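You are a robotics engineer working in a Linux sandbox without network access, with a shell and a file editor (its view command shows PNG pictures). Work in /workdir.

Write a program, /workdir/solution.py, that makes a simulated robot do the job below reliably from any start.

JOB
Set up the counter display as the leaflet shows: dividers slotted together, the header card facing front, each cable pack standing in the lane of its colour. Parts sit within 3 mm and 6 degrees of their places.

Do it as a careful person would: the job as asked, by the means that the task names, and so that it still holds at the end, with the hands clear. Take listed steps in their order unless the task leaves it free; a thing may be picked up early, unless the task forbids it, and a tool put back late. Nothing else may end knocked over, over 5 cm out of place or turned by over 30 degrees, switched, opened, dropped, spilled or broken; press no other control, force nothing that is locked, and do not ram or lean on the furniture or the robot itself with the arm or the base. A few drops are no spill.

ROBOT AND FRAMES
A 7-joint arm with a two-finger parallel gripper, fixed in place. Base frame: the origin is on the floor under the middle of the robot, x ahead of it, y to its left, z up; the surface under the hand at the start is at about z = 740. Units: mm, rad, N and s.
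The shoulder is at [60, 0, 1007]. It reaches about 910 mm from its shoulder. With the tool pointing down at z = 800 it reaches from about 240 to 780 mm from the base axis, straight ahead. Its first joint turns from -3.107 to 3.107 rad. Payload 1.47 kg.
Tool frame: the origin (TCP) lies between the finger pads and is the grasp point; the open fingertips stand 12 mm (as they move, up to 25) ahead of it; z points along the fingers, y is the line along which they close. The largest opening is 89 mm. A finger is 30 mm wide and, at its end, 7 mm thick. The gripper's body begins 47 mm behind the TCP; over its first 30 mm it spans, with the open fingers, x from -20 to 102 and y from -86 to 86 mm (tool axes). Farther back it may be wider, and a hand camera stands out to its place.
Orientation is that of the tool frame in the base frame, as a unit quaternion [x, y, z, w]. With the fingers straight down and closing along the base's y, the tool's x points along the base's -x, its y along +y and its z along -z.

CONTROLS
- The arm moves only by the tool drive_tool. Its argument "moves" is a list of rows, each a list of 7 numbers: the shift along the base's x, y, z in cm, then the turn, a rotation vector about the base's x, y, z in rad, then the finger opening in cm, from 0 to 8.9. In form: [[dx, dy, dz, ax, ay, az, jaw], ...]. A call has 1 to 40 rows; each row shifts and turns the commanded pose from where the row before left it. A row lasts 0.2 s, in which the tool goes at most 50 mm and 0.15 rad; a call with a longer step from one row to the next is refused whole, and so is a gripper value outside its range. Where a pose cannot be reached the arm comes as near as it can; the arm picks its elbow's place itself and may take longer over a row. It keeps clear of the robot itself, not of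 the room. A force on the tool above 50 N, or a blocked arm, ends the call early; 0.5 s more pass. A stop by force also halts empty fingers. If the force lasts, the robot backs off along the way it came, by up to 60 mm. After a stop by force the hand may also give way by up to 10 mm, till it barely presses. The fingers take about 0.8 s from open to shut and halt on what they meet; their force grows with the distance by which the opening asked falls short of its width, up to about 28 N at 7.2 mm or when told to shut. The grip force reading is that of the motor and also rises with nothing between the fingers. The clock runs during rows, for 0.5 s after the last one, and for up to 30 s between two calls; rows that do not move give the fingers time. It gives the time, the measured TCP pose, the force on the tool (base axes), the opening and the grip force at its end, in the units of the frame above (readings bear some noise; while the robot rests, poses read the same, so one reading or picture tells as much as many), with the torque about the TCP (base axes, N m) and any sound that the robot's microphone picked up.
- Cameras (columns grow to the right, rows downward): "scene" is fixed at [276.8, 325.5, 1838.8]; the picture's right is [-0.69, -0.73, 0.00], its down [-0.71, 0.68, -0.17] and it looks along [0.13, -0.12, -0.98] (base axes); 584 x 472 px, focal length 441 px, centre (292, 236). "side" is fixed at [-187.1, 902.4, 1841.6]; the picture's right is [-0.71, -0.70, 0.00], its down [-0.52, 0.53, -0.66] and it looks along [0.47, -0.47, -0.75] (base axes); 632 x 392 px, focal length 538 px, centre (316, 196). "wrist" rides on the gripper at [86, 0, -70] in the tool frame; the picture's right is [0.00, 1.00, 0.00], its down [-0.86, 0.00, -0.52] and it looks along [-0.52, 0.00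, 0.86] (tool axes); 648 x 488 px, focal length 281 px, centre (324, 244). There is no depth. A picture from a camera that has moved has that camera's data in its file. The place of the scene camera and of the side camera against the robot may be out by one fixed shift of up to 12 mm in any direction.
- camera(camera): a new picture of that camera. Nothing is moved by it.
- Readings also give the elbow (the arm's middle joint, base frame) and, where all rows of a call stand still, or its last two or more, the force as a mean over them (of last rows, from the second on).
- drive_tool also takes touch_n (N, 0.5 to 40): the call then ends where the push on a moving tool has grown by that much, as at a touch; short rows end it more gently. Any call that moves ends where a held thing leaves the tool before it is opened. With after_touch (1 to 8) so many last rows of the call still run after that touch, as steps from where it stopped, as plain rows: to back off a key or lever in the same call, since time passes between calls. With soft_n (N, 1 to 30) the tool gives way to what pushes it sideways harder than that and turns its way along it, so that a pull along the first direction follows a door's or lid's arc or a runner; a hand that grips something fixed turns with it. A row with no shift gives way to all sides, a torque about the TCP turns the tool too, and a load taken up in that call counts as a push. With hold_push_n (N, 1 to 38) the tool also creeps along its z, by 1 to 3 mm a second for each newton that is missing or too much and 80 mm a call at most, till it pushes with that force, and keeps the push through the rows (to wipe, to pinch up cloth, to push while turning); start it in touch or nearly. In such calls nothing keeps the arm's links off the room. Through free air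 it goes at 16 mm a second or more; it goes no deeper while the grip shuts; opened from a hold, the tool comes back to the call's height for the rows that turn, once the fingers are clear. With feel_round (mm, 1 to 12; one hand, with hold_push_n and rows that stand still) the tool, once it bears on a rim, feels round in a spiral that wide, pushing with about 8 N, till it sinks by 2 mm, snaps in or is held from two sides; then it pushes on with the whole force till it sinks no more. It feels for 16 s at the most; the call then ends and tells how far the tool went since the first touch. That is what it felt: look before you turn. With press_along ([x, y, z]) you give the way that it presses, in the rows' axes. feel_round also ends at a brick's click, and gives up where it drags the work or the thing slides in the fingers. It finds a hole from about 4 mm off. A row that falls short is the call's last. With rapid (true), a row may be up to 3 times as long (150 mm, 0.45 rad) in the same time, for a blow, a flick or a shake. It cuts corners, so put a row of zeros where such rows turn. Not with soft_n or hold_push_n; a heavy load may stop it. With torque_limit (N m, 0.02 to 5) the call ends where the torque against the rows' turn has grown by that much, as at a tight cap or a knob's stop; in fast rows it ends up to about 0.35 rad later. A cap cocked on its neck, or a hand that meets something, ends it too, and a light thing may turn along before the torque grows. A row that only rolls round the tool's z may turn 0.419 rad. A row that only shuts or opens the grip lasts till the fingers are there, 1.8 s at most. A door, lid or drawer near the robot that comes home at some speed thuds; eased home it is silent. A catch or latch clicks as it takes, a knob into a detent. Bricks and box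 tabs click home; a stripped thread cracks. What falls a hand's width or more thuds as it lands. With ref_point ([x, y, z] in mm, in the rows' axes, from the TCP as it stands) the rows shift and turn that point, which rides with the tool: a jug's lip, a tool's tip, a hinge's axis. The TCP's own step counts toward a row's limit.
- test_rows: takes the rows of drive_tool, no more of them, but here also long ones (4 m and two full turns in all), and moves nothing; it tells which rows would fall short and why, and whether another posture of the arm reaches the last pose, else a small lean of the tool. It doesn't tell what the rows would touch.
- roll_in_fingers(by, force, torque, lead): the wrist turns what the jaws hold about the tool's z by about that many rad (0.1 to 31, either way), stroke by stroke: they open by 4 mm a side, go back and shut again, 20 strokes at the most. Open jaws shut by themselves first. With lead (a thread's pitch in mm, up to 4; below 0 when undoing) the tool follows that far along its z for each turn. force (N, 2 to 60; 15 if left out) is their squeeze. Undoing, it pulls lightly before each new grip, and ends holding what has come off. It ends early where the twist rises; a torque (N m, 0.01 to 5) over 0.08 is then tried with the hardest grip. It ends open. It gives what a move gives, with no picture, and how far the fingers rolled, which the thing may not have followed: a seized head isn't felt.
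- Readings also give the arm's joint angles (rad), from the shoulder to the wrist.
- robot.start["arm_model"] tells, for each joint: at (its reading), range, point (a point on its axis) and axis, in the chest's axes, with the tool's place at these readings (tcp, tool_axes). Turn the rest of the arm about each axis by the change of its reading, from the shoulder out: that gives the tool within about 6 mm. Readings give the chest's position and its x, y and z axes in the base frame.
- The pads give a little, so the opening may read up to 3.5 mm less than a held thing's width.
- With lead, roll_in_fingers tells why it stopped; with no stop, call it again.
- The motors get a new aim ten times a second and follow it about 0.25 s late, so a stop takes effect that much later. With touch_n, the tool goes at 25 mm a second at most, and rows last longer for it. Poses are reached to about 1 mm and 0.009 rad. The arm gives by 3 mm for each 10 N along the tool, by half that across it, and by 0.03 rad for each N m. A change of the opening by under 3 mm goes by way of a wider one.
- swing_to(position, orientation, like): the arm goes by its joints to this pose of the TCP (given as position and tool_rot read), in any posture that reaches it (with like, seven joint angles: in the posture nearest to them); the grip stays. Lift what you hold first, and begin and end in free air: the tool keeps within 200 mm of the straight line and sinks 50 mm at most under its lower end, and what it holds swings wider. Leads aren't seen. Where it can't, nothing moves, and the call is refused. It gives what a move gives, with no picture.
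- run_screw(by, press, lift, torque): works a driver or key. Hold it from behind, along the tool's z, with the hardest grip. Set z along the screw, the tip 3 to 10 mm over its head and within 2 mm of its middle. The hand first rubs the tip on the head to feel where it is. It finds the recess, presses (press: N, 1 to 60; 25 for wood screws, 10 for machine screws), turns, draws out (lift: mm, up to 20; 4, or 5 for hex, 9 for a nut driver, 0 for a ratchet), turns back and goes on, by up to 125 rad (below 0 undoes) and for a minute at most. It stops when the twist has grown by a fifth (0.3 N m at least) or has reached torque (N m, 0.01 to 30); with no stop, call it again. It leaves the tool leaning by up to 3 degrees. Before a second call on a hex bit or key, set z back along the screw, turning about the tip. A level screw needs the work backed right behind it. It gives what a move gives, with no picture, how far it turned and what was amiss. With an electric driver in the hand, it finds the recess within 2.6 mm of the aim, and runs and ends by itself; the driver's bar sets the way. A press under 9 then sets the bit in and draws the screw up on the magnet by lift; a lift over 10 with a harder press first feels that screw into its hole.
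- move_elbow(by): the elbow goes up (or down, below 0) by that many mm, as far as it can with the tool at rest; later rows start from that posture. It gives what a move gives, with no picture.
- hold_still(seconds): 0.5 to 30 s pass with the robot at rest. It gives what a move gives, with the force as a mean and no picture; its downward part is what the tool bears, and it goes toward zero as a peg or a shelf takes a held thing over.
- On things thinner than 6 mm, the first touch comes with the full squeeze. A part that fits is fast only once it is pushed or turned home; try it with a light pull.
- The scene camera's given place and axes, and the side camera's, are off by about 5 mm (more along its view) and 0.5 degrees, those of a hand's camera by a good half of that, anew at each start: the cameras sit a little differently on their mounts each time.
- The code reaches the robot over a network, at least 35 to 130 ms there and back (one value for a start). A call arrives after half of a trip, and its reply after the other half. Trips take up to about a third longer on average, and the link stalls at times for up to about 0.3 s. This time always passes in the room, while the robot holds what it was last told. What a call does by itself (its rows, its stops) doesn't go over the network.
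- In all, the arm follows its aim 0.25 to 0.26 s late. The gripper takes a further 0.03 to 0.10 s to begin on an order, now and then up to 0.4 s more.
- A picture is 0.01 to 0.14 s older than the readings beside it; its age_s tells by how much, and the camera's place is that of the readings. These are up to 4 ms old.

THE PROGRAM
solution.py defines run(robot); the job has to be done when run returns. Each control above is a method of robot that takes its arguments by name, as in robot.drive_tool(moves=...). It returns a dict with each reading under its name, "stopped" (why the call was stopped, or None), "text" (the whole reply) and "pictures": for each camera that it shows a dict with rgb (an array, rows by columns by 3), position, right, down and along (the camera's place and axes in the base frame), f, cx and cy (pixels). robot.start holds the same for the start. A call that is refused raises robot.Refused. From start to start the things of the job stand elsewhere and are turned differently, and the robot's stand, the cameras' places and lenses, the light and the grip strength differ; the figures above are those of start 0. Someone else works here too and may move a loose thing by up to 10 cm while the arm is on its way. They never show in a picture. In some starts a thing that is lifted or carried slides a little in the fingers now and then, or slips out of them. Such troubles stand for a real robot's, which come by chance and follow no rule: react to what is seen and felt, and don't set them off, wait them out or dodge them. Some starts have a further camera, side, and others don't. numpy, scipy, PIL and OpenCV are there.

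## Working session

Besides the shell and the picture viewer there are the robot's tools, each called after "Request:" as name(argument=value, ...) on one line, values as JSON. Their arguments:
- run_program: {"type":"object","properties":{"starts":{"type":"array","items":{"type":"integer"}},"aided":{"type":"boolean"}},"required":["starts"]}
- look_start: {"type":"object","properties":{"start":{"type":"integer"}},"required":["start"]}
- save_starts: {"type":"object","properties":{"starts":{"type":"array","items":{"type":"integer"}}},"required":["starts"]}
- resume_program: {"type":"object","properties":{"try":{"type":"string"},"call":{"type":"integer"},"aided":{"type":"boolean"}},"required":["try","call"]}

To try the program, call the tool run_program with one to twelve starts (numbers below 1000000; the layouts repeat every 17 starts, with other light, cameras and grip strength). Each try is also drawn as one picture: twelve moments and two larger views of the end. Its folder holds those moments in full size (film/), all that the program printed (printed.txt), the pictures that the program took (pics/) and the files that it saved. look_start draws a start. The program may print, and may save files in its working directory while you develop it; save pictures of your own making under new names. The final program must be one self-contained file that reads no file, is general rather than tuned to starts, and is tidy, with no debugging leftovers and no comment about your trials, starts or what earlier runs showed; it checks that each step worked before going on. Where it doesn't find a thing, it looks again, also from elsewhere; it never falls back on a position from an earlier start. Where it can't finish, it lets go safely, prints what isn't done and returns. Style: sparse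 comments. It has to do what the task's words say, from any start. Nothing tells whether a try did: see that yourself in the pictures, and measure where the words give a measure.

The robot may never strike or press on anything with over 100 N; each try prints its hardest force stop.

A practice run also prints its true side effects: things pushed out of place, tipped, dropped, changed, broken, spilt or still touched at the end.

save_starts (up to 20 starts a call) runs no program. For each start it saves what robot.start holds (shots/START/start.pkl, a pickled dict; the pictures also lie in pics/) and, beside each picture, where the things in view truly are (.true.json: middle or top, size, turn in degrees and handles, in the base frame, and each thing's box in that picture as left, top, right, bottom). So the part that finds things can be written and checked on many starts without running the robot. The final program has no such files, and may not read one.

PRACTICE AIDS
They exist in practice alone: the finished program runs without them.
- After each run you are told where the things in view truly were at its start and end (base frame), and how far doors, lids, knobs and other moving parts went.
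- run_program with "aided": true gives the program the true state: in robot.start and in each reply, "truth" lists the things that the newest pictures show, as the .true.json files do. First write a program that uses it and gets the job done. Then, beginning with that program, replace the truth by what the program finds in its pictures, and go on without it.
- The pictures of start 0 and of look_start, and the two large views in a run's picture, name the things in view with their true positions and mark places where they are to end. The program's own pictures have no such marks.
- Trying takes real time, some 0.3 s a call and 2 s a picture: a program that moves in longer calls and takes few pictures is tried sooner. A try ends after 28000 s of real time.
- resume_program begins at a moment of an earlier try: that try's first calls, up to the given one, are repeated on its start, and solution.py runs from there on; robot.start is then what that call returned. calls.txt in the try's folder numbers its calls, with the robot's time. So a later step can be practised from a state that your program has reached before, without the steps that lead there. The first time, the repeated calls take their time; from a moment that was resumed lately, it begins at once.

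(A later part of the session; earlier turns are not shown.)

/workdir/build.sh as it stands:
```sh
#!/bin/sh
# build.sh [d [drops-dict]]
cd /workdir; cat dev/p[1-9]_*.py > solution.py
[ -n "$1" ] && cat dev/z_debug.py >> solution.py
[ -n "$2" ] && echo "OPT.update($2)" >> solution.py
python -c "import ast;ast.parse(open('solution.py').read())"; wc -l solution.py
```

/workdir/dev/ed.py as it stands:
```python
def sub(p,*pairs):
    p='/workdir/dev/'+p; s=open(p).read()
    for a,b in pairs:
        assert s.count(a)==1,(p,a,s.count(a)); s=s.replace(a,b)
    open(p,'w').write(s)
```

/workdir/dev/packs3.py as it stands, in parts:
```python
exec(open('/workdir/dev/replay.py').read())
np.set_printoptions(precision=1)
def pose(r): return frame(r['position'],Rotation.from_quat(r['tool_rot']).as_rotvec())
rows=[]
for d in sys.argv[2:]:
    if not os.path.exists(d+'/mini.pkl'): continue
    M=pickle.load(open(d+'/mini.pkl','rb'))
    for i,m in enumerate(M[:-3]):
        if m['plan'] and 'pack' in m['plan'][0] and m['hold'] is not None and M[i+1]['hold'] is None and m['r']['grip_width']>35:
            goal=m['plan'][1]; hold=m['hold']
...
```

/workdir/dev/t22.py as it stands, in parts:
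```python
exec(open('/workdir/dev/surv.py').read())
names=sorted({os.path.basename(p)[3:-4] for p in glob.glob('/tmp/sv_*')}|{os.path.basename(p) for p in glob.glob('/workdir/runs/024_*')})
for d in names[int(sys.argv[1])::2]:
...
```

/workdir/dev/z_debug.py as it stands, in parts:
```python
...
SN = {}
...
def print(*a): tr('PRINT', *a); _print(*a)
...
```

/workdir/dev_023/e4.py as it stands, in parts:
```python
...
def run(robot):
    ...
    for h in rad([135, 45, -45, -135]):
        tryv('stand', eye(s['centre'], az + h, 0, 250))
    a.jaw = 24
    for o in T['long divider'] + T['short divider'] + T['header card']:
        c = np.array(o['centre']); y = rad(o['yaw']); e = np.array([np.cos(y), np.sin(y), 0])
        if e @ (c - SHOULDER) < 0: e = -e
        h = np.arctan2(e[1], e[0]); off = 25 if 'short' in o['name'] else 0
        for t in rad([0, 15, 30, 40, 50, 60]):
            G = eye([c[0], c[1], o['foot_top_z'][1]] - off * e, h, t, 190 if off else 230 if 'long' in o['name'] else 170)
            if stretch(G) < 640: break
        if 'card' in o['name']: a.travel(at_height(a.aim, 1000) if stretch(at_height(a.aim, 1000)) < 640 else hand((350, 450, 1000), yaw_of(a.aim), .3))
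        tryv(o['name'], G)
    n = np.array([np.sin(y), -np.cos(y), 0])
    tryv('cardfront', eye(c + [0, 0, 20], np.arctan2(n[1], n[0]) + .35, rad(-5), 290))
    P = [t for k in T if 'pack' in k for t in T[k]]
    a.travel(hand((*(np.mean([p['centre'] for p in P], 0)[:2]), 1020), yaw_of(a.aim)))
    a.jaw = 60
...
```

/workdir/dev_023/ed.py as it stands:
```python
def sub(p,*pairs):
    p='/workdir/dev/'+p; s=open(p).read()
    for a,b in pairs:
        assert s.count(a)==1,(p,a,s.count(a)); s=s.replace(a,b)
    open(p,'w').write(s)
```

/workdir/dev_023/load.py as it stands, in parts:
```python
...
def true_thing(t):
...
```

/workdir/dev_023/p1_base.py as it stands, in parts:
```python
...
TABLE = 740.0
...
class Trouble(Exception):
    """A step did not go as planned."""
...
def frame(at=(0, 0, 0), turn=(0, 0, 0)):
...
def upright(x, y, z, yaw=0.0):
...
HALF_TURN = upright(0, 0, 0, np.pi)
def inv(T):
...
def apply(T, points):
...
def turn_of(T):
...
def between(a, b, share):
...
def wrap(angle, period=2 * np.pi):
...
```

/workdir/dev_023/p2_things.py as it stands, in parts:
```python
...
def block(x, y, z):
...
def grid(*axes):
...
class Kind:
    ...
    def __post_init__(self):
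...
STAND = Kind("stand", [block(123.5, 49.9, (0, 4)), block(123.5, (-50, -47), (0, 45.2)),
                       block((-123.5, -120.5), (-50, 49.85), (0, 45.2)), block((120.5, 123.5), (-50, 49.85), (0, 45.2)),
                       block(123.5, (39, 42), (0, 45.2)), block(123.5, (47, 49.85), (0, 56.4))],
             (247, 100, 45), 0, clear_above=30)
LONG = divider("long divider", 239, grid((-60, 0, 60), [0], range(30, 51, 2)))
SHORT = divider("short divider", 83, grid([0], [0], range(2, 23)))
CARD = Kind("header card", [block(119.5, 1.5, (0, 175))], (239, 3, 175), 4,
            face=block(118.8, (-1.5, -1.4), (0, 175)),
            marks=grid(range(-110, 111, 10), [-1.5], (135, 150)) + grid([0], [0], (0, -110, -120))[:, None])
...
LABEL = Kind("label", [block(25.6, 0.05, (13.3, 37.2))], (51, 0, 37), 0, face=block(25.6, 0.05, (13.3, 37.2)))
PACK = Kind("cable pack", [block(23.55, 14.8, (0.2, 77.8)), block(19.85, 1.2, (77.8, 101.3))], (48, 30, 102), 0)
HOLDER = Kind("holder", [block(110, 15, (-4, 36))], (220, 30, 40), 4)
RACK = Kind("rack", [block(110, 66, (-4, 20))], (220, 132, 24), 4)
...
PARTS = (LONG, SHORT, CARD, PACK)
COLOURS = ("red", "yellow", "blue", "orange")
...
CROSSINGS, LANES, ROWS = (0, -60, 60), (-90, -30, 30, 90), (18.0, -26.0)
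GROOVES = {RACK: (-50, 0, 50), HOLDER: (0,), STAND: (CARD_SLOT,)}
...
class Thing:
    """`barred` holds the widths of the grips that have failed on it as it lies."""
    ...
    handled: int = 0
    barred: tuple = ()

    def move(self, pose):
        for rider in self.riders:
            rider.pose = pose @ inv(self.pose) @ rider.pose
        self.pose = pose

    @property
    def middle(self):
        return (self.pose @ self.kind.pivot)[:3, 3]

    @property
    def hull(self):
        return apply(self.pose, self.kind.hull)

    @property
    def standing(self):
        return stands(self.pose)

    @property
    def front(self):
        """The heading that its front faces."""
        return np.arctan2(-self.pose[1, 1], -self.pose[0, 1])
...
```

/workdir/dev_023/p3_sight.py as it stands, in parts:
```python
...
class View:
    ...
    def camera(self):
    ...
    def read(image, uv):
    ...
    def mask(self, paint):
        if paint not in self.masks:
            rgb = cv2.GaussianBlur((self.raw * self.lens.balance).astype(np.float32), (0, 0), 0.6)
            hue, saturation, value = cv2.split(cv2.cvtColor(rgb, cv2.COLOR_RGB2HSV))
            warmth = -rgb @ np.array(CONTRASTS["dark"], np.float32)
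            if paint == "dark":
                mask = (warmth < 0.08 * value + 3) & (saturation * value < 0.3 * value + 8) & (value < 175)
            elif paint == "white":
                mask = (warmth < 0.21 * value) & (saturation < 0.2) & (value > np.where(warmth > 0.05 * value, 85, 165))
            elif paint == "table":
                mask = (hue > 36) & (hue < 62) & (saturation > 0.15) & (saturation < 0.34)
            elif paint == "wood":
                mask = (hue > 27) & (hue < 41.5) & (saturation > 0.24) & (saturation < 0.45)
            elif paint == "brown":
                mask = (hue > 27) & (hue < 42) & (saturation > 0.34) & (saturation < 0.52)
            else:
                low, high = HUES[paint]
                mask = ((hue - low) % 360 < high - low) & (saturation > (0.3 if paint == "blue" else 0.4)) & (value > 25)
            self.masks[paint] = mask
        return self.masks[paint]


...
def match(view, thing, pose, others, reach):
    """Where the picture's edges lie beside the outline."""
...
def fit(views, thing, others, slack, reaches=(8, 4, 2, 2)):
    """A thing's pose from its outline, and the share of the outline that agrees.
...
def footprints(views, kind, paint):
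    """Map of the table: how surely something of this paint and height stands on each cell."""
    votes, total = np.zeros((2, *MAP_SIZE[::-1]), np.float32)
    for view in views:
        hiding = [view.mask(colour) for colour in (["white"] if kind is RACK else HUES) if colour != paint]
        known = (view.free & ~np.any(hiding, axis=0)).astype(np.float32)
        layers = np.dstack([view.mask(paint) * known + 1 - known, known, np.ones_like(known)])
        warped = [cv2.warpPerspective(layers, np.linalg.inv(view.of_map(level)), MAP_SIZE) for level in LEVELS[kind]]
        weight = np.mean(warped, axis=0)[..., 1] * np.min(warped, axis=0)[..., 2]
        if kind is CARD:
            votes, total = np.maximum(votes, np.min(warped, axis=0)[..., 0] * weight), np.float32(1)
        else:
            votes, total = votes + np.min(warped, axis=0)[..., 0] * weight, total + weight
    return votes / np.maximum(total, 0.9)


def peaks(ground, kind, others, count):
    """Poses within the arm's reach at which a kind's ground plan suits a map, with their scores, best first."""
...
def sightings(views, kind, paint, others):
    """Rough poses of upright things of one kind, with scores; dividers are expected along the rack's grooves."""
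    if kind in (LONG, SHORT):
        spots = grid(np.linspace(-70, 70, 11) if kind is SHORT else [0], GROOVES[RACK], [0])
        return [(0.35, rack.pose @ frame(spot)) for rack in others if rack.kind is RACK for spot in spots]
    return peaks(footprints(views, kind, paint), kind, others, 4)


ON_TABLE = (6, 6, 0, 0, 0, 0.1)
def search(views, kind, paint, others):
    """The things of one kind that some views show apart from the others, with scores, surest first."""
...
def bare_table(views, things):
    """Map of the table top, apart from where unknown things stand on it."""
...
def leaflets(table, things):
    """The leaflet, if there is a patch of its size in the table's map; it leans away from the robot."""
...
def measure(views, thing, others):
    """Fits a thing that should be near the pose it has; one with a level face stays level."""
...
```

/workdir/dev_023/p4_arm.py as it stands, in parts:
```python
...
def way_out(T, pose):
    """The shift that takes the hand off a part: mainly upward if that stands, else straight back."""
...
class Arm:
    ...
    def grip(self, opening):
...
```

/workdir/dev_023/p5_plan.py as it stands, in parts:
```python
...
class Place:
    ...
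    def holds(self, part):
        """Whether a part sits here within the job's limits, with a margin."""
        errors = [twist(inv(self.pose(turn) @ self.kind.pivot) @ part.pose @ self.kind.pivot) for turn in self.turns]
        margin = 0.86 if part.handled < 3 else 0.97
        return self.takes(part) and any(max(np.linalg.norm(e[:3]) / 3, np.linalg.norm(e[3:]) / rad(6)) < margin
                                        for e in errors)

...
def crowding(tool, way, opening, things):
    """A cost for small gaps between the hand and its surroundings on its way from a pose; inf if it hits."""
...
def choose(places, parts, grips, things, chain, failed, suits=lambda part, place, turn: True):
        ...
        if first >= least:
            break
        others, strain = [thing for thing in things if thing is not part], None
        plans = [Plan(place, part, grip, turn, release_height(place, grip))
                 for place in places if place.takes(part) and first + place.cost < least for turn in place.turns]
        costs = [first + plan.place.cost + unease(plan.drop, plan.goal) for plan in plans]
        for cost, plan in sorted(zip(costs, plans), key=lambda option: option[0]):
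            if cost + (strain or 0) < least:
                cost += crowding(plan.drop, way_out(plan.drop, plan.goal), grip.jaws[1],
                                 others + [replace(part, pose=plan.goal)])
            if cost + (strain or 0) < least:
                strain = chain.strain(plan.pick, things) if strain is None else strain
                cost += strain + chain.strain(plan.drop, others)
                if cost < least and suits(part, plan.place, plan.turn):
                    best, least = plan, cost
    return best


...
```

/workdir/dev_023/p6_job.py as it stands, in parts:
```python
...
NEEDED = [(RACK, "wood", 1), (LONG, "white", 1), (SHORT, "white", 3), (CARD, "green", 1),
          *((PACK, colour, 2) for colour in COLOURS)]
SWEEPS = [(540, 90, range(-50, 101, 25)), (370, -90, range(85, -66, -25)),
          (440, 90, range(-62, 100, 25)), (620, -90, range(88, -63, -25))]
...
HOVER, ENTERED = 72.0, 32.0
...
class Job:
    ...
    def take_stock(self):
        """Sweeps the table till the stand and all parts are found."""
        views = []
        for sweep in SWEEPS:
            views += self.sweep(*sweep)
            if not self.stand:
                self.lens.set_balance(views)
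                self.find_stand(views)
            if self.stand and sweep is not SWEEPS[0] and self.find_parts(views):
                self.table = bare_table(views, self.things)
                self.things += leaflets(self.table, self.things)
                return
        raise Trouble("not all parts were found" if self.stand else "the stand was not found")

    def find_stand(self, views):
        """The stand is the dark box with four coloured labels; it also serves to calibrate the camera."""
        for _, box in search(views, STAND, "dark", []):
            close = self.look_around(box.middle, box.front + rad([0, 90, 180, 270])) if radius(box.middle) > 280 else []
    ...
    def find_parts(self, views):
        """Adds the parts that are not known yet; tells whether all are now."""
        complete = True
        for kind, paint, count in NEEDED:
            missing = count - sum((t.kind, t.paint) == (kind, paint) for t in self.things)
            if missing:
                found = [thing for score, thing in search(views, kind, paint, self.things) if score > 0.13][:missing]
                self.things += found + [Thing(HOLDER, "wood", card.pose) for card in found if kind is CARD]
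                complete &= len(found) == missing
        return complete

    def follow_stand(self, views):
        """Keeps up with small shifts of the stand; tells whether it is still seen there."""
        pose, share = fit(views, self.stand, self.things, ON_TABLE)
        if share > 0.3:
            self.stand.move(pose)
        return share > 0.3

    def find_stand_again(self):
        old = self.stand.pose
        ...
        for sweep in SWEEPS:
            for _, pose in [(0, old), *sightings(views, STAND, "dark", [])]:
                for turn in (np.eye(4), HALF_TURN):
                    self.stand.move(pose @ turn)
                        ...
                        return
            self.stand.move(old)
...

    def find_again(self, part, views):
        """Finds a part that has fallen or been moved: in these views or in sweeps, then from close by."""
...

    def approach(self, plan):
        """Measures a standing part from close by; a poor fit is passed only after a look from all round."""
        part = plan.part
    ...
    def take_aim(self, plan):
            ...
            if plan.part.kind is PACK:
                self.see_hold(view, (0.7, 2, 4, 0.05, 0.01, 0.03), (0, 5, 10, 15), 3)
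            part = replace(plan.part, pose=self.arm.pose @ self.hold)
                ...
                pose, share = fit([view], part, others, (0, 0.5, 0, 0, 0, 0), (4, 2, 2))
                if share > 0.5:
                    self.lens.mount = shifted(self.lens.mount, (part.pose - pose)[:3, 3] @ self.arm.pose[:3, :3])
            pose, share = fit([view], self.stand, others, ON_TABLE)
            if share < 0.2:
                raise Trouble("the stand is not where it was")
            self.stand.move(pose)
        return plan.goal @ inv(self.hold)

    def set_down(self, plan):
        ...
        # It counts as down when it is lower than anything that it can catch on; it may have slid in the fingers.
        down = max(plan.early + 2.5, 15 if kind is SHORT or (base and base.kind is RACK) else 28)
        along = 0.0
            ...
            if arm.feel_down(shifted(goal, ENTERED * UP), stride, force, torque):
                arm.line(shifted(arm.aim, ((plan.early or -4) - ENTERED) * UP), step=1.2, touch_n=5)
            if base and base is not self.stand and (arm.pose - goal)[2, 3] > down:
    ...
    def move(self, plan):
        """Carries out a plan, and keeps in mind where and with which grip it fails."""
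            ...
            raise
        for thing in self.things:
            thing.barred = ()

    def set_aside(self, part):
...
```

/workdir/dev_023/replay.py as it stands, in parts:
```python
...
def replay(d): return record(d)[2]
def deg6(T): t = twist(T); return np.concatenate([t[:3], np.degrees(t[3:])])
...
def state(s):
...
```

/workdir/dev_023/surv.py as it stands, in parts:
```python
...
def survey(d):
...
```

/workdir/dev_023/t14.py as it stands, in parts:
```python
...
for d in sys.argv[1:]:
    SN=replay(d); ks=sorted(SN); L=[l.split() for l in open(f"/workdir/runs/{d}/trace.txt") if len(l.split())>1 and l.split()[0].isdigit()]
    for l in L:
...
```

```bash
cd /workdir && cat > dev/packs4.py <<'EOF'
exec(open('/workdir/dev/replay.py').read())
def pose(r): return frame(r['position'],Rotation.from_quat(r['tool_rot']).as_rotvec())
rows=[]
for d in sys.argv[1:]:
    M=pickle.load(open(d+'/mini.pkl','rb')); SN=replay(os.path.basename(d))
    for i,m in enumerate(M[:-3]):
        if m['plan'] and 'pack' in m['plan'][0] and m['hold'] is not None and M[i+1]['hold'] is None and m['r']['grip_width']>35:
            g=i
            while M[g]['hold'] is not None: g-=1
            hold=M[g+1]['hold']; hold=hold@HALF_TURN if inv(hold)[1,0]>0 else hold
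            def off(q):
                P=pose(q['r'])@hold@PACK.pivot
                t=min([t for t in q['r']['truth'] if 'pack' in t['name']],key=lambda t:np.linalg.norm(np.subtract(t['centre'],P[:3,3])))
                return apply(inv(P),t['centre'])
            if np.linalg.norm((pose(m['r'])@hold-m['plan'][1])[:3,3])>8: continue
            cams=[q['i'] for q in M[g:i] if q['n']=='camera']; k=[j for j in range(g,i) if M[j]['i']==cams[-1]][0]
            P=pose(m['r'])@hold@PACK.pivot; t=min([t for t in M[i+1]['r']['truth'] if 'pack' in t['name']],key=lambda t:np.linalg.norm(np.subtract(t['centre'],P[:3,3])))
            rows.append(dict(d=d[-3:],i=m['i'],pre=off(M[g-1]),grasp=off(M[g]),lift=np.mean([off(q) for q in M[g+1:g+3]],0),hover=np.mean([off(q) for q in M[k-3:i] if q['n']!='camera'],0),end=apply(inv(P),t['centre']),hold=hold,snaps=[SN[c] for c in cams[-2:]],name=m['plan'][0]))
pickle.dump(rows,open('/tmp/hold024.pkl','wb'))
EOF
python dev/packs4.py runs/024_start16[4-8] runs/024_start17*; cat > /tmp/q.py <<'EOF'
exec(open('/workdir/dev/replay.py').read())
rows=pickle.load(open('/tmp/hold024.pkl','rb'))
A={k:np.array([r[k] for r in rows]) for k in ('pre','grasp','lift','hover','end')}
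for k,x in A.items(): print(k,x.mean(0),x.std(0))
print(np.corrcoef([A[k][:,1] for k in A]))
for slack in [(0.7,2,4,.05,.01,.03),(0.7,2,0.5,.03,.01,.03),(0.3,1,1,.02,.005,.01)]:
    F=[]
    for r in rows:
        s=r['snaps'][-1]; v,th=state(s); k=[t[3] for t in s['things']].index(True); part=replace(th[k],pose=v.tool@r['hold']); del th[k]
        p,sh=fit([v],part,th,slack); F.append(deg6(inv(part.pose@PACK.pivot)@p@PACK.pivot))
    F=np.array(F); print(slack,F.mean(0),F.std(0))
    for k in ('hover','end'):
        for ax in (0,1):
            c=np.corrcoef(np.c_[A[k][:,ax],F].T)[0,1:]; print('  ',k,ax,c,(A[k][:,ax]-F[:,ax]).mean().round(2),(A[k][:,ax]-F[:,ax]).std().round(2))
    D=np.array([r['d'] for r in rows]); print([ (d,(A['hover'][:,1]-F[:,1])[D==d].mean().round(2).item(),(A['hover'][:,1]-F[:,1])[D==d].std().round(2).item()) for d in sorted(set(D.tolist()))])
print([ (d,A['grasp'][D==d,1].mean().round(2).item(),A['grasp'][D==d,1].std().round(2).item()) for d in sorted(set(D.tolist()))])
EOF
python /tmp/q.py
```

```text
pre [ 0.03  0.63 -0.03] [0.54 0.51 0.34]
grasp [-0.03  0.64 -0.24] [0.44 0.49 0.3 ]
lift [-0.02  0.71 -0.13] [0.36 0.52 0.4 ]
hover [-0.06  0.7  -0.95] [0.23 0.53 1.83]
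end [-0.09  0.65 -1.08] [0.45 0.59 1.97]
[[1.   0.69 0.58 0.48 0.48]
 [0.69 1.   0.76 0.68 0.53]
 [0.58 0.76 1.   0.76 0.7 ]
 [0.48 0.68 0.76 1.   0.77]
 [0.48 0.53 0.7  0.77 1.  ]]
(0.7, 2, 4, 0.05, 0.01, 0.03) [-0.03  0.73 -1.97 -0.7  -0.    0.  ] [0.25 0.72 1.76 0.53 0.31 0.4 ]
   hover 0 [ 0.17 -0.28 -0.17  0.03 -0.87 -0.18] -0.03 0.31
   hover 1 [ 0.24  0.44 -0.01  0.3  -0.05  0.41] -0.03 0.68
   end 0 [ 0.42 -0.19  0.14  0.21 -0.58 -0.07] -0.07 0.41
   end 1 [-0.    0.47 -0.1   0.14 -0.09  0.26] -0.08 0.69
[('164', 0.27, 0.71), ('165', 0.33, 0.5), ('166', -0.02, 0.62), ('167', 0.27, 0.58), ('168', -0.17, 0.53), ('175', -0.42, 0.7), ('176', -0.6, 0.5)]
(0.7, 2, 0.5, 0.03, 0.01, 0.03) [-0.03  0.51 -1.1  -0.81  0.05 -0.02] [0.28 0.68 0.68 1.11 0.33 0.62]
   hover 0 [ 0.18 -0.31  0.14 -0.07 -0.69 -0.16] -0.03 0.33
   hover 1 [ 0.2   0.44 -0.05  0.08 -0.    0.38] 0.19 0.66
   end 0 [ 0.48 -0.23  0.06  0.24 -0.52 -0.18] -0.07 0.4
   end 1 [-0.04  0.48 -0.06 -0.07 -0.    0.29] 0.14 0.65
[('164', 0.41, 0.62), ('165', 0.65, 0.57), ('166', 0.09, 0.55), ('167', 0.48, 0.55), ('168', 0.15, 0.56), ('175', -0.21, 0.57), ('176', -0.38, 0.46)]
(0.3, 1, 1, 0.02, 0.005, 0.01) [-0.03  0.62 -1.61 -0.61 -0.   -0.01] [0.24 0.66 1.42 0.56 0.26 0.23]
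   hover 0 [ 0.18 -0.26 -0.05  0.01 -0.85 -0.09] -0.03 0.3
   hover 1 [ 0.35  0.43 -0.11  0.36 -0.04  0.25] 0.08 0.65
   end 0 [ 0.43 -0.17  0.12  0.2  -0.58  0.06] -0.07 0.41
   end 1 [ 0.08  0.48 -0.15  0.18 -0.08  0.14] 0.04 0.64
[('164', 0.33, 0.65), ('165', 0.46, 0.5), ('166', 0.04, 0.57), ('167', 0.35, 0.55), ('168', -0.04, 0.52), ('175', -0.15, 0.67), ('176', -0.5, 0.46)]
[('164', 0.61, 0.3), ('165', 0.84, 0.76), ('166', 0.65, 0.41), ('167', 0.91, 0.29), ('168', 0.59, 0.45), ('175', 0.45, 0.42), ('176', 0.41, 0.35)]
```

```bash
cd /workdir && cat > /tmp/q.py <<'EOF'
exec(open('/workdir/dev/replay.py').read())
import re
E=[]
for d in sorted(glob.glob('runs/024_*')):
    M={m['i']:m for m in pickle.load(open(d+'/mini.pkl','rb'))}; e=[]
    for l in open(d+'/trace.txt'):
        m=re.match(r'(\d+) INSPECT (\w+) pack, (\w+) row (\w+) \[(.*)\]',l)
        if m:
            T=M[int(m[1])]['r']['truth']; st=[t for t in T if 'stand' in t['name']][0]; S=upright(*st['centre'][:2],TABLE,turn_of(M[int(m[1])]['stand'])[2])
            g=np.array([LANES[COLOURS.index(m[2])],ROWS[m[3]=='front']]); p=min([apply(inv(S),t['centre'])[:2]-g for t in T if t['name'].startswith(m[2])],key=np.linalg.norm)
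            v=np.array(m[5].split(),float)[:2]; e.append([*(v-p),g[0],g[1],int(m[1])])
            if m[4]=='False': print(l.strip(),p)
    if e:
        e=np.array(e); E.append(e)
        for c in np.unique(e[:,4]): x=e[e[:,4]==c]; print(d[-3:],c,len(x),x[:,:2].mean(0),x[:,:2].std(0))
E=np.vstack(E); print(E[:,:2].mean(0),E[:,:2].std(0))
for y in ROWS: print(y,E[E[:,3]==y,:2].mean(0))
for x in LANES: print(x,E[E[:,2]==x,:2].mean(0))
EOF
python /tmp/q.py
```

```text
164 205.0 4 [-0.02 -0.74] [0.62 1.11]
164 437.0 8 [-0.19 -0.79] [0.41 1.13]
380 INSPECT yellow pack, front row False [-2.9  0.5  0.   0.  -0.   1.4] [ 2.18 -0.57]
165 223.0 4 [1.29 1.97] [1.47 1.08]
165 380.0 8 [0.14 1.06] [2.28 1.15]
165 410.0 8 [-0.06 -0.25] [1.64 1.44]
166 189.0 4 [-0.19 -0.09] [1.29 0.74]
166 294.0 8 [ 0.2 -0.5] [1.08 1.02]
167 194.0 4 [ 0.52 -0.67] [0.57 0.55]
167 291.0 8 [ 0.59 -0.74] [0.5  0.47]
168 407.0 4 [ 0.77 -1.08] [1.34 1.27]
168 548.0 8 [ 0.62 -0.83] [1.02 1.22]
175 261.0 4 [-0.98 -0.71] [0.76 0.83]
176 211.0 4 [-0.33 -1.31] [0.72 1.44]
176 315.0 8 [-0.75 -0.79] [0.97 2.19]
[ 0.1 -0.4] [1.32 1.46]
18.0 [ 0.21 -0.26]
-26.0 [-0.11 -0.67]
-90 [ 0.66 -0.66]
-30 [-0.37  0.04]
30 [ 0.34 -0.64]
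90 [-0.22 -0.31]
```

```bash
cd /workdir && cat > dev/packs5.py <<'EOF'
exec(open('/workdir/dev/replay.py').read())
import re
E=[]
for d in sys.argv[1:]:
    SN=replay(os.path.basename(d))
    for c in sorted({int(l.split()[0]) for l in open(d+'/trace.txt') if re.match(r'\d+ INSPECT \w+ pack',l)}):
        v,th=state(SN[c]); T=SN[c]['truth']; B=th[0].pose; st=[t for t in T if 'stand' in t['name']][0]; S=upright(*st['centre'][:2],TABLE,turn_of(B)[2]); e=[]
        for t in th:
            b=apply(inv(B),t.middle)[:2]
            if t.kind is PACK and (abs(b)<(120,45)).all():
                p=min([apply(inv(S),q['centre'])[:2] for q in T if 'pack' in q['name']],key=lambda p:np.linalg.norm(p-b)); e.append([*(b-p),round(b[0]/30)*30,b[1]>0])
        e=np.array(e); E.append(e); print(d[-3:],c,len(e),e[:,:2].mean(0),e[:,:2].std(0))
E=np.vstack(E); print(E[:,:2].mean(0),E[:,:2].std(0))
for y in (1,0): print(y,E[E[:,3]==y,:2].mean(0))
for x in LANES: print(x,E[E[:,2]==x,:2].mean(0))
EOF
python dev/packs5.py runs/024_*
```

```text
164 205 4 [ 0.17 -0.34] [0.44 0.57]
164 437 8 [-0.12 -0.49] [0.28 0.9 ]
165 223 4 [0.38 0.72] [0.72 0.41]
165 380 8 [0.41 0.36] [0.48 0.67]
165 410 8 [-0.19 -0.25] [0.67 0.78]
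166 189 4 [0.46 0.11] [0.71 0.55]
166 294 8 [ 0.52 -0.14] [0.68 0.9 ]
167 194 4 [ 0.52 -0.36] [0.26 0.11]
167 291 8 [ 0.54 -0.52] [0.3  0.39]
168 407 4 [-0.2  -0.49] [0.21 0.07]
168 548 8 [ 0.04 -0.81] [0.37 0.58]
175 261 4 [-0.17 -0.02] [0.34 0.29]
176 211 4 [-0.71 -0.27] [0.41 0.37]
176 315 8 [-0.56 -0.37] [0.33 0.22]
[ 0.08 -0.24] [0.62 0.7 ]
1 [0.08 0.05]
0 [ 0.08 -0.82]
-90 [-0.06 -0.39]
-30 [-0.02 -0.15]
30 [ 0.   -0.21]
90 [ 0.41 -0.21]
```

```bash
cd /workdir && cat > dev/packs6.py <<'EOF'
exec(open('/workdir/dev/replay.py').read())
import re
if not os.path.exists('/tmp/pk024.pkl'):
    AP,IN=[],[]
    for d in sorted(glob.glob('runs/024_*')):
        SN=replay(os.path.basename(d)); L=open(d+'/trace.txt').read().split('\n')
        IN+=[[SN[k] for k in sorted(k for k in SN if k<=c)[-2:]] for c in sorted({int(l.split()[0]) for l in L if re.match(r'\d+ INSPECT \w+ pack',l)})]
        AP+=[SN[int(b.split()[0])] for a,b in zip(L,L[1:]) if re.match(r'\d+ PLAN \w+ pack',a) and ' fit ' in b]
    pickle.dump((AP,IN),open('/tmp/pk024.pkl','wb'))
AP,IN=pickle.load(open('/tmp/pk024.pkl','rb')); rows=pickle.load(open('/tmp/hold024.pkl','rb'))
for w,d,z0,z1,tw,tz in eval(sys.argv[1]):
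    PACK.boxes=[block(w,d,(z0,z1)),block(tw,1.2,(z1,tz))]; PACK.__post_init__(); print((w,d,z0,z1,tw,tz))
    e=[]
    for s in AP:
        v,th=state(s); t=min((t for t in th if t.kind is PACK),key=lambda t:np.linalg.norm(t.middle-v.tool[:3,3])); q=min((q for q in s['truth'] if 'pack' in q['name']),key=lambda q:np.linalg.norm(q['centre']-t.middle))
        t.pose[2,3]=q['foot_top_z'][0]; p,sh=measure([v],t,th); p=p@HALF_TURN if apply(inv(p),v.camera[:3,3])[1]>0 else p; e.append([*-apply(inv(p@PACK.pivot),q['centre']),sh])
    print('  approach',np.mean(e,0),np.std(e,0)); E=[]
    for ss in IN:
        V=[state(s)[0] for s in ss]; th=state(ss[-1])[1]; T=ss[-1]['truth']; B=th[0].pose; st=[t for t in T if 'stand' in t['name']][0]; S=upright(*st['centre'][:2],TABLE,turn_of(B)[2])
        P=[t for t in th if t.kind is PACK and (abs(apply(inv(B),t.middle)[:2])<(120,45)).all()]
        for t in P:
            p,sh=fit(V,t,th,(2,2,0,0,0,.03)); b=apply(inv(B),p[:3,3])[:2]; q=min([apply(inv(S),q['centre'])[:2] for q in T if 'pack' in q['name']],key=lambda p:np.linalg.norm(p-b)); E.append([*(b-q),sh,(b[1]<0)+(len(P)>4)])
    E=np.array(E); print('  inspect',*[f'{E[E[:,3]==k,:3].mean(0)} {E[E[:,3]==k,:2].std(0)}' for k in range(3)]); F=[]
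    for r in rows:
        s=r['snaps'][-1]; v,th=state(s); k=[t[3] for t in s['things']].index(True); part=replace(th[k],pose=v.tool@r['hold']); del th[k]
        p,sh=fit([v],part,th,(0.7,2,4,.05,.01,.03)); F.append([*deg6(inv(part.pose@PACK.pivot@frame(r['hover']))@p@PACK.pivot)[:4],sh])
    print('  held',np.mean(F,0),np.std(F,0))
EOF
python dev/packs6.py "[(23.55,14.8,.2,77.8,19.85,101.3),(24,15,0,78,20,102),(24,15,0,78,20,101),(23.8,15,-.5,77.5,20,101)]"
```

```text
(23.55, 14.8, 0.2, 77.8, 19.85, 101.3)
  approach [ 0.06 -0.64  0.23  0.95] [0.42 0.47 0.26 0.07]
  inspect [ 0.07 -0.09  0.83] [0.64 0.55] [ 0.1  -0.34  0.79] [0.62 0.79] [nan nan nan] [nan nan]
  held [ 0.03  0.03 -1.02 -0.7   0.93] [0.31 0.68 1.3  0.53 0.08]
(24, 15, 0, 78, 20, 102)
  approach [ 0.06  0.14 -0.64  0.92] [0.43 0.4  0.18 0.08]
  inspect [-0.03 -0.13  0.88] [0.51 0.49] [ 0.04 -0.18  0.83] [0.54 0.54] [nan nan nan] [nan nan]
  held [ 0.01  1.88 -3.   -1.17  0.93] [0.3  0.71 1.66 0.64 0.08]
(24, 15, 0, 78, 20, 101)
  approach [ 0.05  0.27 -0.5   0.95] [0.42 0.38 0.24 0.07]
  inspect [-0.01  0.15  0.88] [0.51 0.49] [0.05 0.09 0.83] [0.55 0.62] [nan nan nan] [nan nan]
  held [ 0.    1.87 -2.34 -1.62  0.92] [0.3  0.81 1.66 0.74 0.08]
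(23.8, 15, -0.5, 77.5, 20, 101)
  approach [ 0.05  0.05 -0.18  0.95] [0.42 0.43 0.26 0.07]
  inspect [0.04 0.12 0.87] [0.55 0.51] [ 0.06 -0.03  0.83] [0.56 0.69] [nan nan nan] [nan nan]
  held [ 0.03  1.18 -1.49 -0.99  0.93] [0.31 0.69 1.64 0.58 0.09]/workdir/dev/packs6.py:23: RuntimeWarning: Mean of empty slice.
  E=np.array(E); print('  inspect',*[f'{E[E[:,3]==k,:3].mean(0)} {E[E[:,3]==k,:2].std(0)}' for k in range(3)]); F=[]
numpy/_core/_methods.py:136: RuntimeWarning: invalid value encountered in divide
  ret = um.true_divide(
numpy/_core/_methods.py:222: RuntimeWarning: Degrees of freedom <= 0 for slice
  ret = _var(a, axis=axis, dtype=dtype, out=out, ddof=ddof,
numpy/_core/_methods.py:180: RuntimeWarning: invalid value encountered in divide
  arrmean = um.true_divide(arrmean, div, out=arrmean,
numpy/_core/_methods.py:211: RuntimeWarning: invalid value encountered in divide
  ret = um.true_divide(
```

```bash
cd /workdir && python - <<'EOF'
exec(open('dev/ed.py').read())
sub('p2_things.py',("[block(23.55, 14.8, (0.2, 77.8)), block(19.85, 1.2, (77.8, 101.3))]","[block(24, 15, (0, 78)), block(20, 1.2, (78, 101.5))]"))
sub('p3_sight.py',
('''        spots = grid(np.linspace(-70, 70, 11) if kind is SHORT else [0], GROOVES[RACK], [0])
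''','''        spots = grid(range(-70, 71, 14), GROOVES[RACK], [0]) if kind is SHORT else grid([0], range(-70, 71, 10), [0])
'''),
('''            elif paint == "wood":''','''            elif paint == "any":
                mask = ~self.mask("table")
            elif paint == "wood":'''),
('''        known = (view.free & ~np.any(hiding, axis=0)).astype(np.float32)''','''        known = (view.free & (view.mask(paint) | ~np.any(hiding, axis=0))).astype(np.float32)'''))
EOF
cat > /tmp/q.py <<'EOF'
exec(open('/workdir/dev/replay.py').read())
for d,a,b in [('024_start175',503,515),('024_start175',503,530),('024_start175',487,502),('024_start175',621,638),('024_start168',181,193),('024_start168',147,164),('024_start166',285,294),('024_start176',306,315),('024_start164',428,437),('024_start165',400,410)]:
    SN=replay(d); ks=[k for k in sorted(SN) if a<=k<=b]; V=[state(SN[k])[0] for k in ks]; th=state(SN[ks[-1]])[1]; S=[true_thing(t) for k in ks for t in SN[k]['truth'] if 'stand' in t['name']][-1]
    print(d,len(V))
    for p in ('dark','any'):
        print('  ',p,[(round(s,2),*deg6(inv(S.pose)@T)[:2].round().tolist(),round(wrap(deg6(inv(S.pose)@T)[5],180))) for s,T in sightings(V,STAND,p,[])])
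EOF
python /tmp/q.py
```

```text
024_start175 4
   dark [(0.54, -990.0, -185.0, -2), (0.44, -1027.0, 74.0, 7), (0.4, -304.0, 13.0, 24), (0.39, -148.0, 618.0, 79)]
   any [(0.54, 0.0, -1.0, 1), (0.53, -986.0, -185.0, -2), (0.46, 337.0, -24.0, -28), (0.44, -1027.0, 74.0, 7)]
024_start175 11
   dark [(0.47, -1000.0, -183.0, -5), (0.44, -1027.0, 74.0, 7), (0.42, 72.0, -691.0, -14), (0.38, -1014.0, -597.0, 7)]
   any [(0.57, 0.0, -1.0, 1), (0.46, -1003.0, -182.0, -5), (0.44, 343.0, -20.0, -22), (0.44, 62.0, -697.0, -19)]
024_start175 4
   dark [(0.49, -352.0, -0.0, -11), (0.43, -377.0, -196.0, -28), (0.41, -616.0, 112.0, -16), (0.4, -255.0, 203.0, -66)]
   any [(0.49, 304.0, 77.0, 68), (0.45, 0.0, -1.0, 1), (0.45, -345.0, -2.0, -11), (0.43, -616.0, 112.0, -16)]
024_start175 4
   dark [(0.57, -826.0, -180.0, -10), (0.51, -845.0, 81.0, 5), (0.41, -172.0, 535.0, 80), (0.37, -380.0, -175.0, -7)]
   any [(0.58, -131.0, 717.0, 80), (0.58, -0.0, -0.0, -1), (0.57, -826.0, -180.0, -10), (0.51, -845.0, 81.0, 5)]
024_start168 4
   dark [(0.6, 1.0, 0.0, 0), (0.49, 843.0, -399.0, -38), (0.43, 669.0, -670.0, -18), (0.4, 258.0, -210.0, -29)]
   any [(0.67, 0.0, -2.0, 0), (0.48, 800.0, -367.0, -38), (0.46, -278.0, -163.0, 31), (0.41, 286.0, 186.0, 52)]
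024_start168 4
   dark [(0.59, 1.0, 0.0, 0), (0.54, 682.0, -302.0, -41), (0.48, 487.0, -558.0, -32), (0.42, -219.0, -557.0, -76)]
   any [(0.61, 1.0, 0.0, 0), (0.51, 684.0, -303.0, -41), (0.46, 528.0, -584.0, -32), (0.44, -278.0, -163.0, 34)]
024_start166 2
   dark [(0.39, -168.0, 333.0, -68), (0.31, -268.0, 121.0, -22), (0.26, 171.0, 664.0, 77), (0.21, -312.0, 445.0, 39)]
   any [(0.55, 176.0, -242.0, 7), (0.5, -0.0, -1.0, 2), (0.47, -109.0, 349.0, -74), (0.4, -158.0, 564.0, -68)]
024_start176 2
   dark [(0.37, -533.0, -80.0, -17), (0.17, -0.0, -2.0, 1)]
   any [(0.55, -574.0, -67.0, -17), (0.51, 2.0, -1.0, 1), (0.44, 10.0, -249.0, -17), (0.42, -385.0, -128.0, -20)]
024_start164 2
   dark [(0.59, 126.0, -221.0, 28), (0.46, 664.0, -57.0, 8), (0.35, 411.0, -98.0, 71), (0.29, 305.0, -123.0, 28)]
   any [(0.57, 124.0, -219.0, 28), (0.49, -1.0, 0.0, -1), (0.46, 662.0, -38.0, 22), (0.41, -291.0, -72.0, 8)]
024_start165 2
   dark [(0.49, 251.0, 70.0, 79), (0.45, 686.0, -51.0, 4), (0.41, 169.0, 701.0, 88), (0.4, 389.0, 182.0, 38)]
   any [(0.56, 670.0, -55.0, 6), (0.53, -242.0, -144.0, -69), (0.5, 258.0, -111.0, -84), (0.5, 2.0, 1.0, 1)]
```

```bash
cd /workdir && python - <<'EOF'
exec(open('dev/ed.py').read())
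sub('p6_job.py',
('''            if self.stand and sweep is not SWEEPS[0] and self.find_parts(views):
                self.table = bare_table(views, self.things)
                self.things += leaflets(self.table, self.things)
                return
        raise Trouble("not all parts were found" if self.stand else "the stand was not found")
''','''            if self.stand and sweep is not SWEEPS[0] and self.find_parts(views):
                break
        if not self.stand:
            raise Trouble("the stand was not found")
        self.table = bare_table(views, self.things)
        self.things += leaflets(self.table, self.things)
        for part in list(self.lost):
            self.find_again(part, views)
'''),
('''        """Adds the parts that are not known yet; tells whether all are now."""
        complete = True
        for kind, paint, count in NEEDED:
            missing = count - sum((t.kind, t.paint) == (kind, paint) for t in self.things)
            if missing:
                found = [thing for score, thing in search(views, kind, paint, self.things) if score > 0.13][:missing]
                self.things += found + [Thing(HOLDER, "wood", card.pose) for card in found if kind is CARD]
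                complete &= len(found) == missing
        return complete

    def follow_stand(self, views):
        """Keeps up with small shifts of the stand; tells whether it is still seen there."""
        pose, share = fit(views, self.stand, self.things, ON_TABLE)
        if share > 0.3:
            self.stand.move(pose)
        return share > 0.3
''','''        """Finds the parts that stand upright; tells whether that is all of them."""
        self.things, self.lost = [self.stand, *self.stand.riders], []
        for kind, paint, count in NEEDED:
            found = [thing for score, thing in search(views, kind, paint, self.things) if score > 0.13][:count]
            for rack, part in itertools.product(self.things, found):
                if (rack.kind, kind) == (RACK, LONG):
                    # A groove looks much like the rack's edge; the divider shows which is which.
                    rack.pose = rack.pose @ frame((0, wrap(apply(inv(rack.pose), part.middle)[1], 50), 0))
            self.things += found + [Thing(HOLDER, "wood", card.pose) for card in found if kind is CARD]
            self.lost += [Thing(kind, paint, self.stand.pose) for _ in range(count - len(found)) if kind in PARTS]
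        return not self.lost

    def follow_stand(self, views, things=None):
        """Keeps up with small shifts of the stand; tells whether it is still seen there."""
        pose, share = fit(views, self.stand, things or self.things, ON_TABLE)
        if share > 0.45:
            self.stand.move(pose)
        return share > 0.45
'''),
('''            for _, pose in [(0, old), *sightings(views, STAND, "dark", [])]:
''','''            for _, pose in [(0, old), *peaks(footprints(views, STAND, "any"), STAND, [], 8)]:
'''),
("(0, 5, 10, 15), 3)","(0, 5, 10, 15), 5.5)"),
('''            pose, share = fit([view], self.stand, others, ON_TABLE)
            if share < 0.2:
                raise Trouble("the stand is not where it was")
            self.stand.move(pose)
''','''            self.stand.doubted = not (self.follow_stand([view], others) or self.stand.doubted)
            if self.stand.doubted:
                raise Trouble("the stand is not where it was")
'''),
)
EOF
grep -n "doubted" dev/p6_job.py
```

```text
179:        part.doubted = share < 0.5 and not part.doubted
180:        if part.doubted:
255:            self.stand.doubted = not (self.follow_stand([view], others) or self.stand.doubted)
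256:            if self.stand.doubted:
```

```bash
cd /workdir && python - <<'EOF'
exec(open('dev/ed.py').read())
sub('p2_things.py',
('''            rider.pose = pose @ inv(self.pose) @ rider.pose
        self.pose = pose
''','''            rider.pose = pose @ inv(self.pose) @ rider.pose
        self.pose = pose

    def doubt(self):
        """A poor fit from close by is passed only after a look from all round."""
        if not self.doubted:
            self.doubted = True
            raise Trouble(f"the {self} is not where it was")
'''))
sub('p6_job.py',
('''            self.stand.doubted = not (self.follow_stand([view], others) or self.stand.doubted)
            if self.stand.doubted:
                raise Trouble("the stand is not where it was")
''','''            if not self.follow_stand([view], others):
                self.stand.doubt()
'''),
('''"""Measures a standing part from close by; a poor fit is passed only after a look from all round."""''','''"""Measures a standing part from close by."""'''),
('''        part.doubted = share < 0.5 and not part.doubted
        if part.doubted:
            raise Trouble(f"the {part} is not where it was")
        if share >= 0.5:
            part.pose = pose
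''','''        if share > 0.5:
            part.pose = pose
        else:
            part.doubt()
'''),
('''        for thing in self.things:
            thing.barred = ()
''','''        for thing in self.things:
            thing.barred, thing.doubted = (), False
'''),
("15 if kind is SHORT or (base and base.kind is RACK) else 28)","15 if base and base.kind is RACK else {SHORT: 15, CARD: 34}.get(kind, 28))"),
("((plan.early or -4) - ENTERED)","((plan.early or -6) - ENTERED)"),
)
sub('p5_plan.py',
("margin = 0.86 if part.handled < 3 else 0.97","margin = 0.97 if part.handled > 2 else 0.8 if self.kind is PACK else 0.86"),
('''    @property
    def way_in(self):
''','''    @property
    def stations(self):
        """Where the hand is low down after the pick: all along a drag, else only at the end."""
        return [between(self.drop, self.pick, share) for share in np.arange(0, 1, 1 if self.grip.width else 0.125)]

    @property
    def way_in(self):
'''),
('''                cost += crowding(plan.drop, way_out(plan.drop, plan.goal), grip.jaws[1],
                                 others + [replace(part, pose=plan.goal)])
''','''                after = others + [replace(part, pose=plan.goal)]
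                cost += max(crowding(tool, way_out(tool, plan.goal), grip.jaws[1], after) for tool in plan.stations)
'''))
EOF
cat > dev/t23.py <<'EOF'
"""find_parts on recorded surveys"""
exec(open('/workdir/dev/surv.py').read())
names=sorted({os.path.basename(p)[3:-4] for p in glob.glob('/tmp/sv_*')})
if len(sys.argv)>2: names=sys.argv[2:]
for d in names[int(sys.argv[1])::2]:
    V,th,T=survey(d); j=Job.__new__(Job); j.stand=th[0]; t0=time.process_time(); ok=j.find_parts(V); t0=time.process_time()-t0
    E=[min(np.linalg.norm((t.middle-q['centre'])[:2]) for q in T if q['name']==(str(t) if t.kind is not RACK else 'long divider')) for t in j.things if t.kind in (*PARTS,RACK)]
    print(d[:3]+d[9:],'ok' if ok else 'MISSING',f'{max(E):.1f} {t0:.0f}s',end='; ',flush=True)
EOF
(python dev/t23.py 0 > /tmp/o0 2>&1 & python dev/t23.py 1 > /tmp/o1 2>&1; wait); cat /tmp/o0 /tmp/o1
```

```text
00717 MISSING 1.3 9s; 00720 ok 1.1 9s; 00724 MISSING 0.8 9s; 00727 ok 2.2 9s; 00733 ok 1.4 9s; 01243 ok 1.0 15s; 01249 ok 1.5 14s; 01328 ok 1.0 14s; 01334 ok 1.2 18s; 01344 ok 0.9 17s; 01419 ok 1.4 15s; 01433 ok 1.4 14s; 01437 ok 1.1 14s; 01540 ok 1.0 14s; 01555 ok 1.7 13s; 01558 ok 0.8 16s; 01562 ok 1.3 15s; 01564 ok 1.2 16s; 01668 ok 1.0 18s; 01671 ok 1.5 17s; 01787 ok 1.2 15s; 01797 ok 1.5 16s; 018104 ok 1.5 20s; 018108 ok 1.3 17s; 018110 ok 0.9 15s; 018113 ok 1.2 17s; 024165 ok 1.1 16s; 024167 ok 0.8 15s; 024169 ok 1.2 18s; 024176 ok 1.3 17s; 00719 MISSING 1.1 9s; 00722 ok 1.3 9s; 00725 MISSING 1.4 8s; 00730 MISSING 1.5 8s; 01234 ok 1.0 14s; 01244 ok 1.2 14s; 01319 ok 1.2 14s; 01333 ok 2.1 16s; 01337 ok 1.2 17s; 01349 ok 1.5 15s; 01423 ok 1.0 14s; 01434 ok 0.8 14s; 01444 ok 1.1 14s; 01552 ok 1.0 17s; 01556 ok 1.4 14s; 01559 ok 1.2 16s; 01563 ok 1.9 14s; 01565 ok 1.0 17s; 01670 ok 0.8 16s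; 01675 ok 1.3 18s; 01792 ok 0.9 18s; 018102 ok 1.5 17s; 018106 ok 1.7 19s; 018109 ok 1.7 18s; 018112 ok 1.3 14s; 024164 ok 1.0 17s; 024166 ok 1.0 16s; 024168 ok 1.1 15s; 024175 ok 1.5 17s; 
```

```bash
cd /workdir
./build.sh d "drops={'short divider':.45,'long divider':.7},steps=[0,1],again=.1,most=3,cap=900,late=28,wall=1800"
```

```text
1788 solution.py
```

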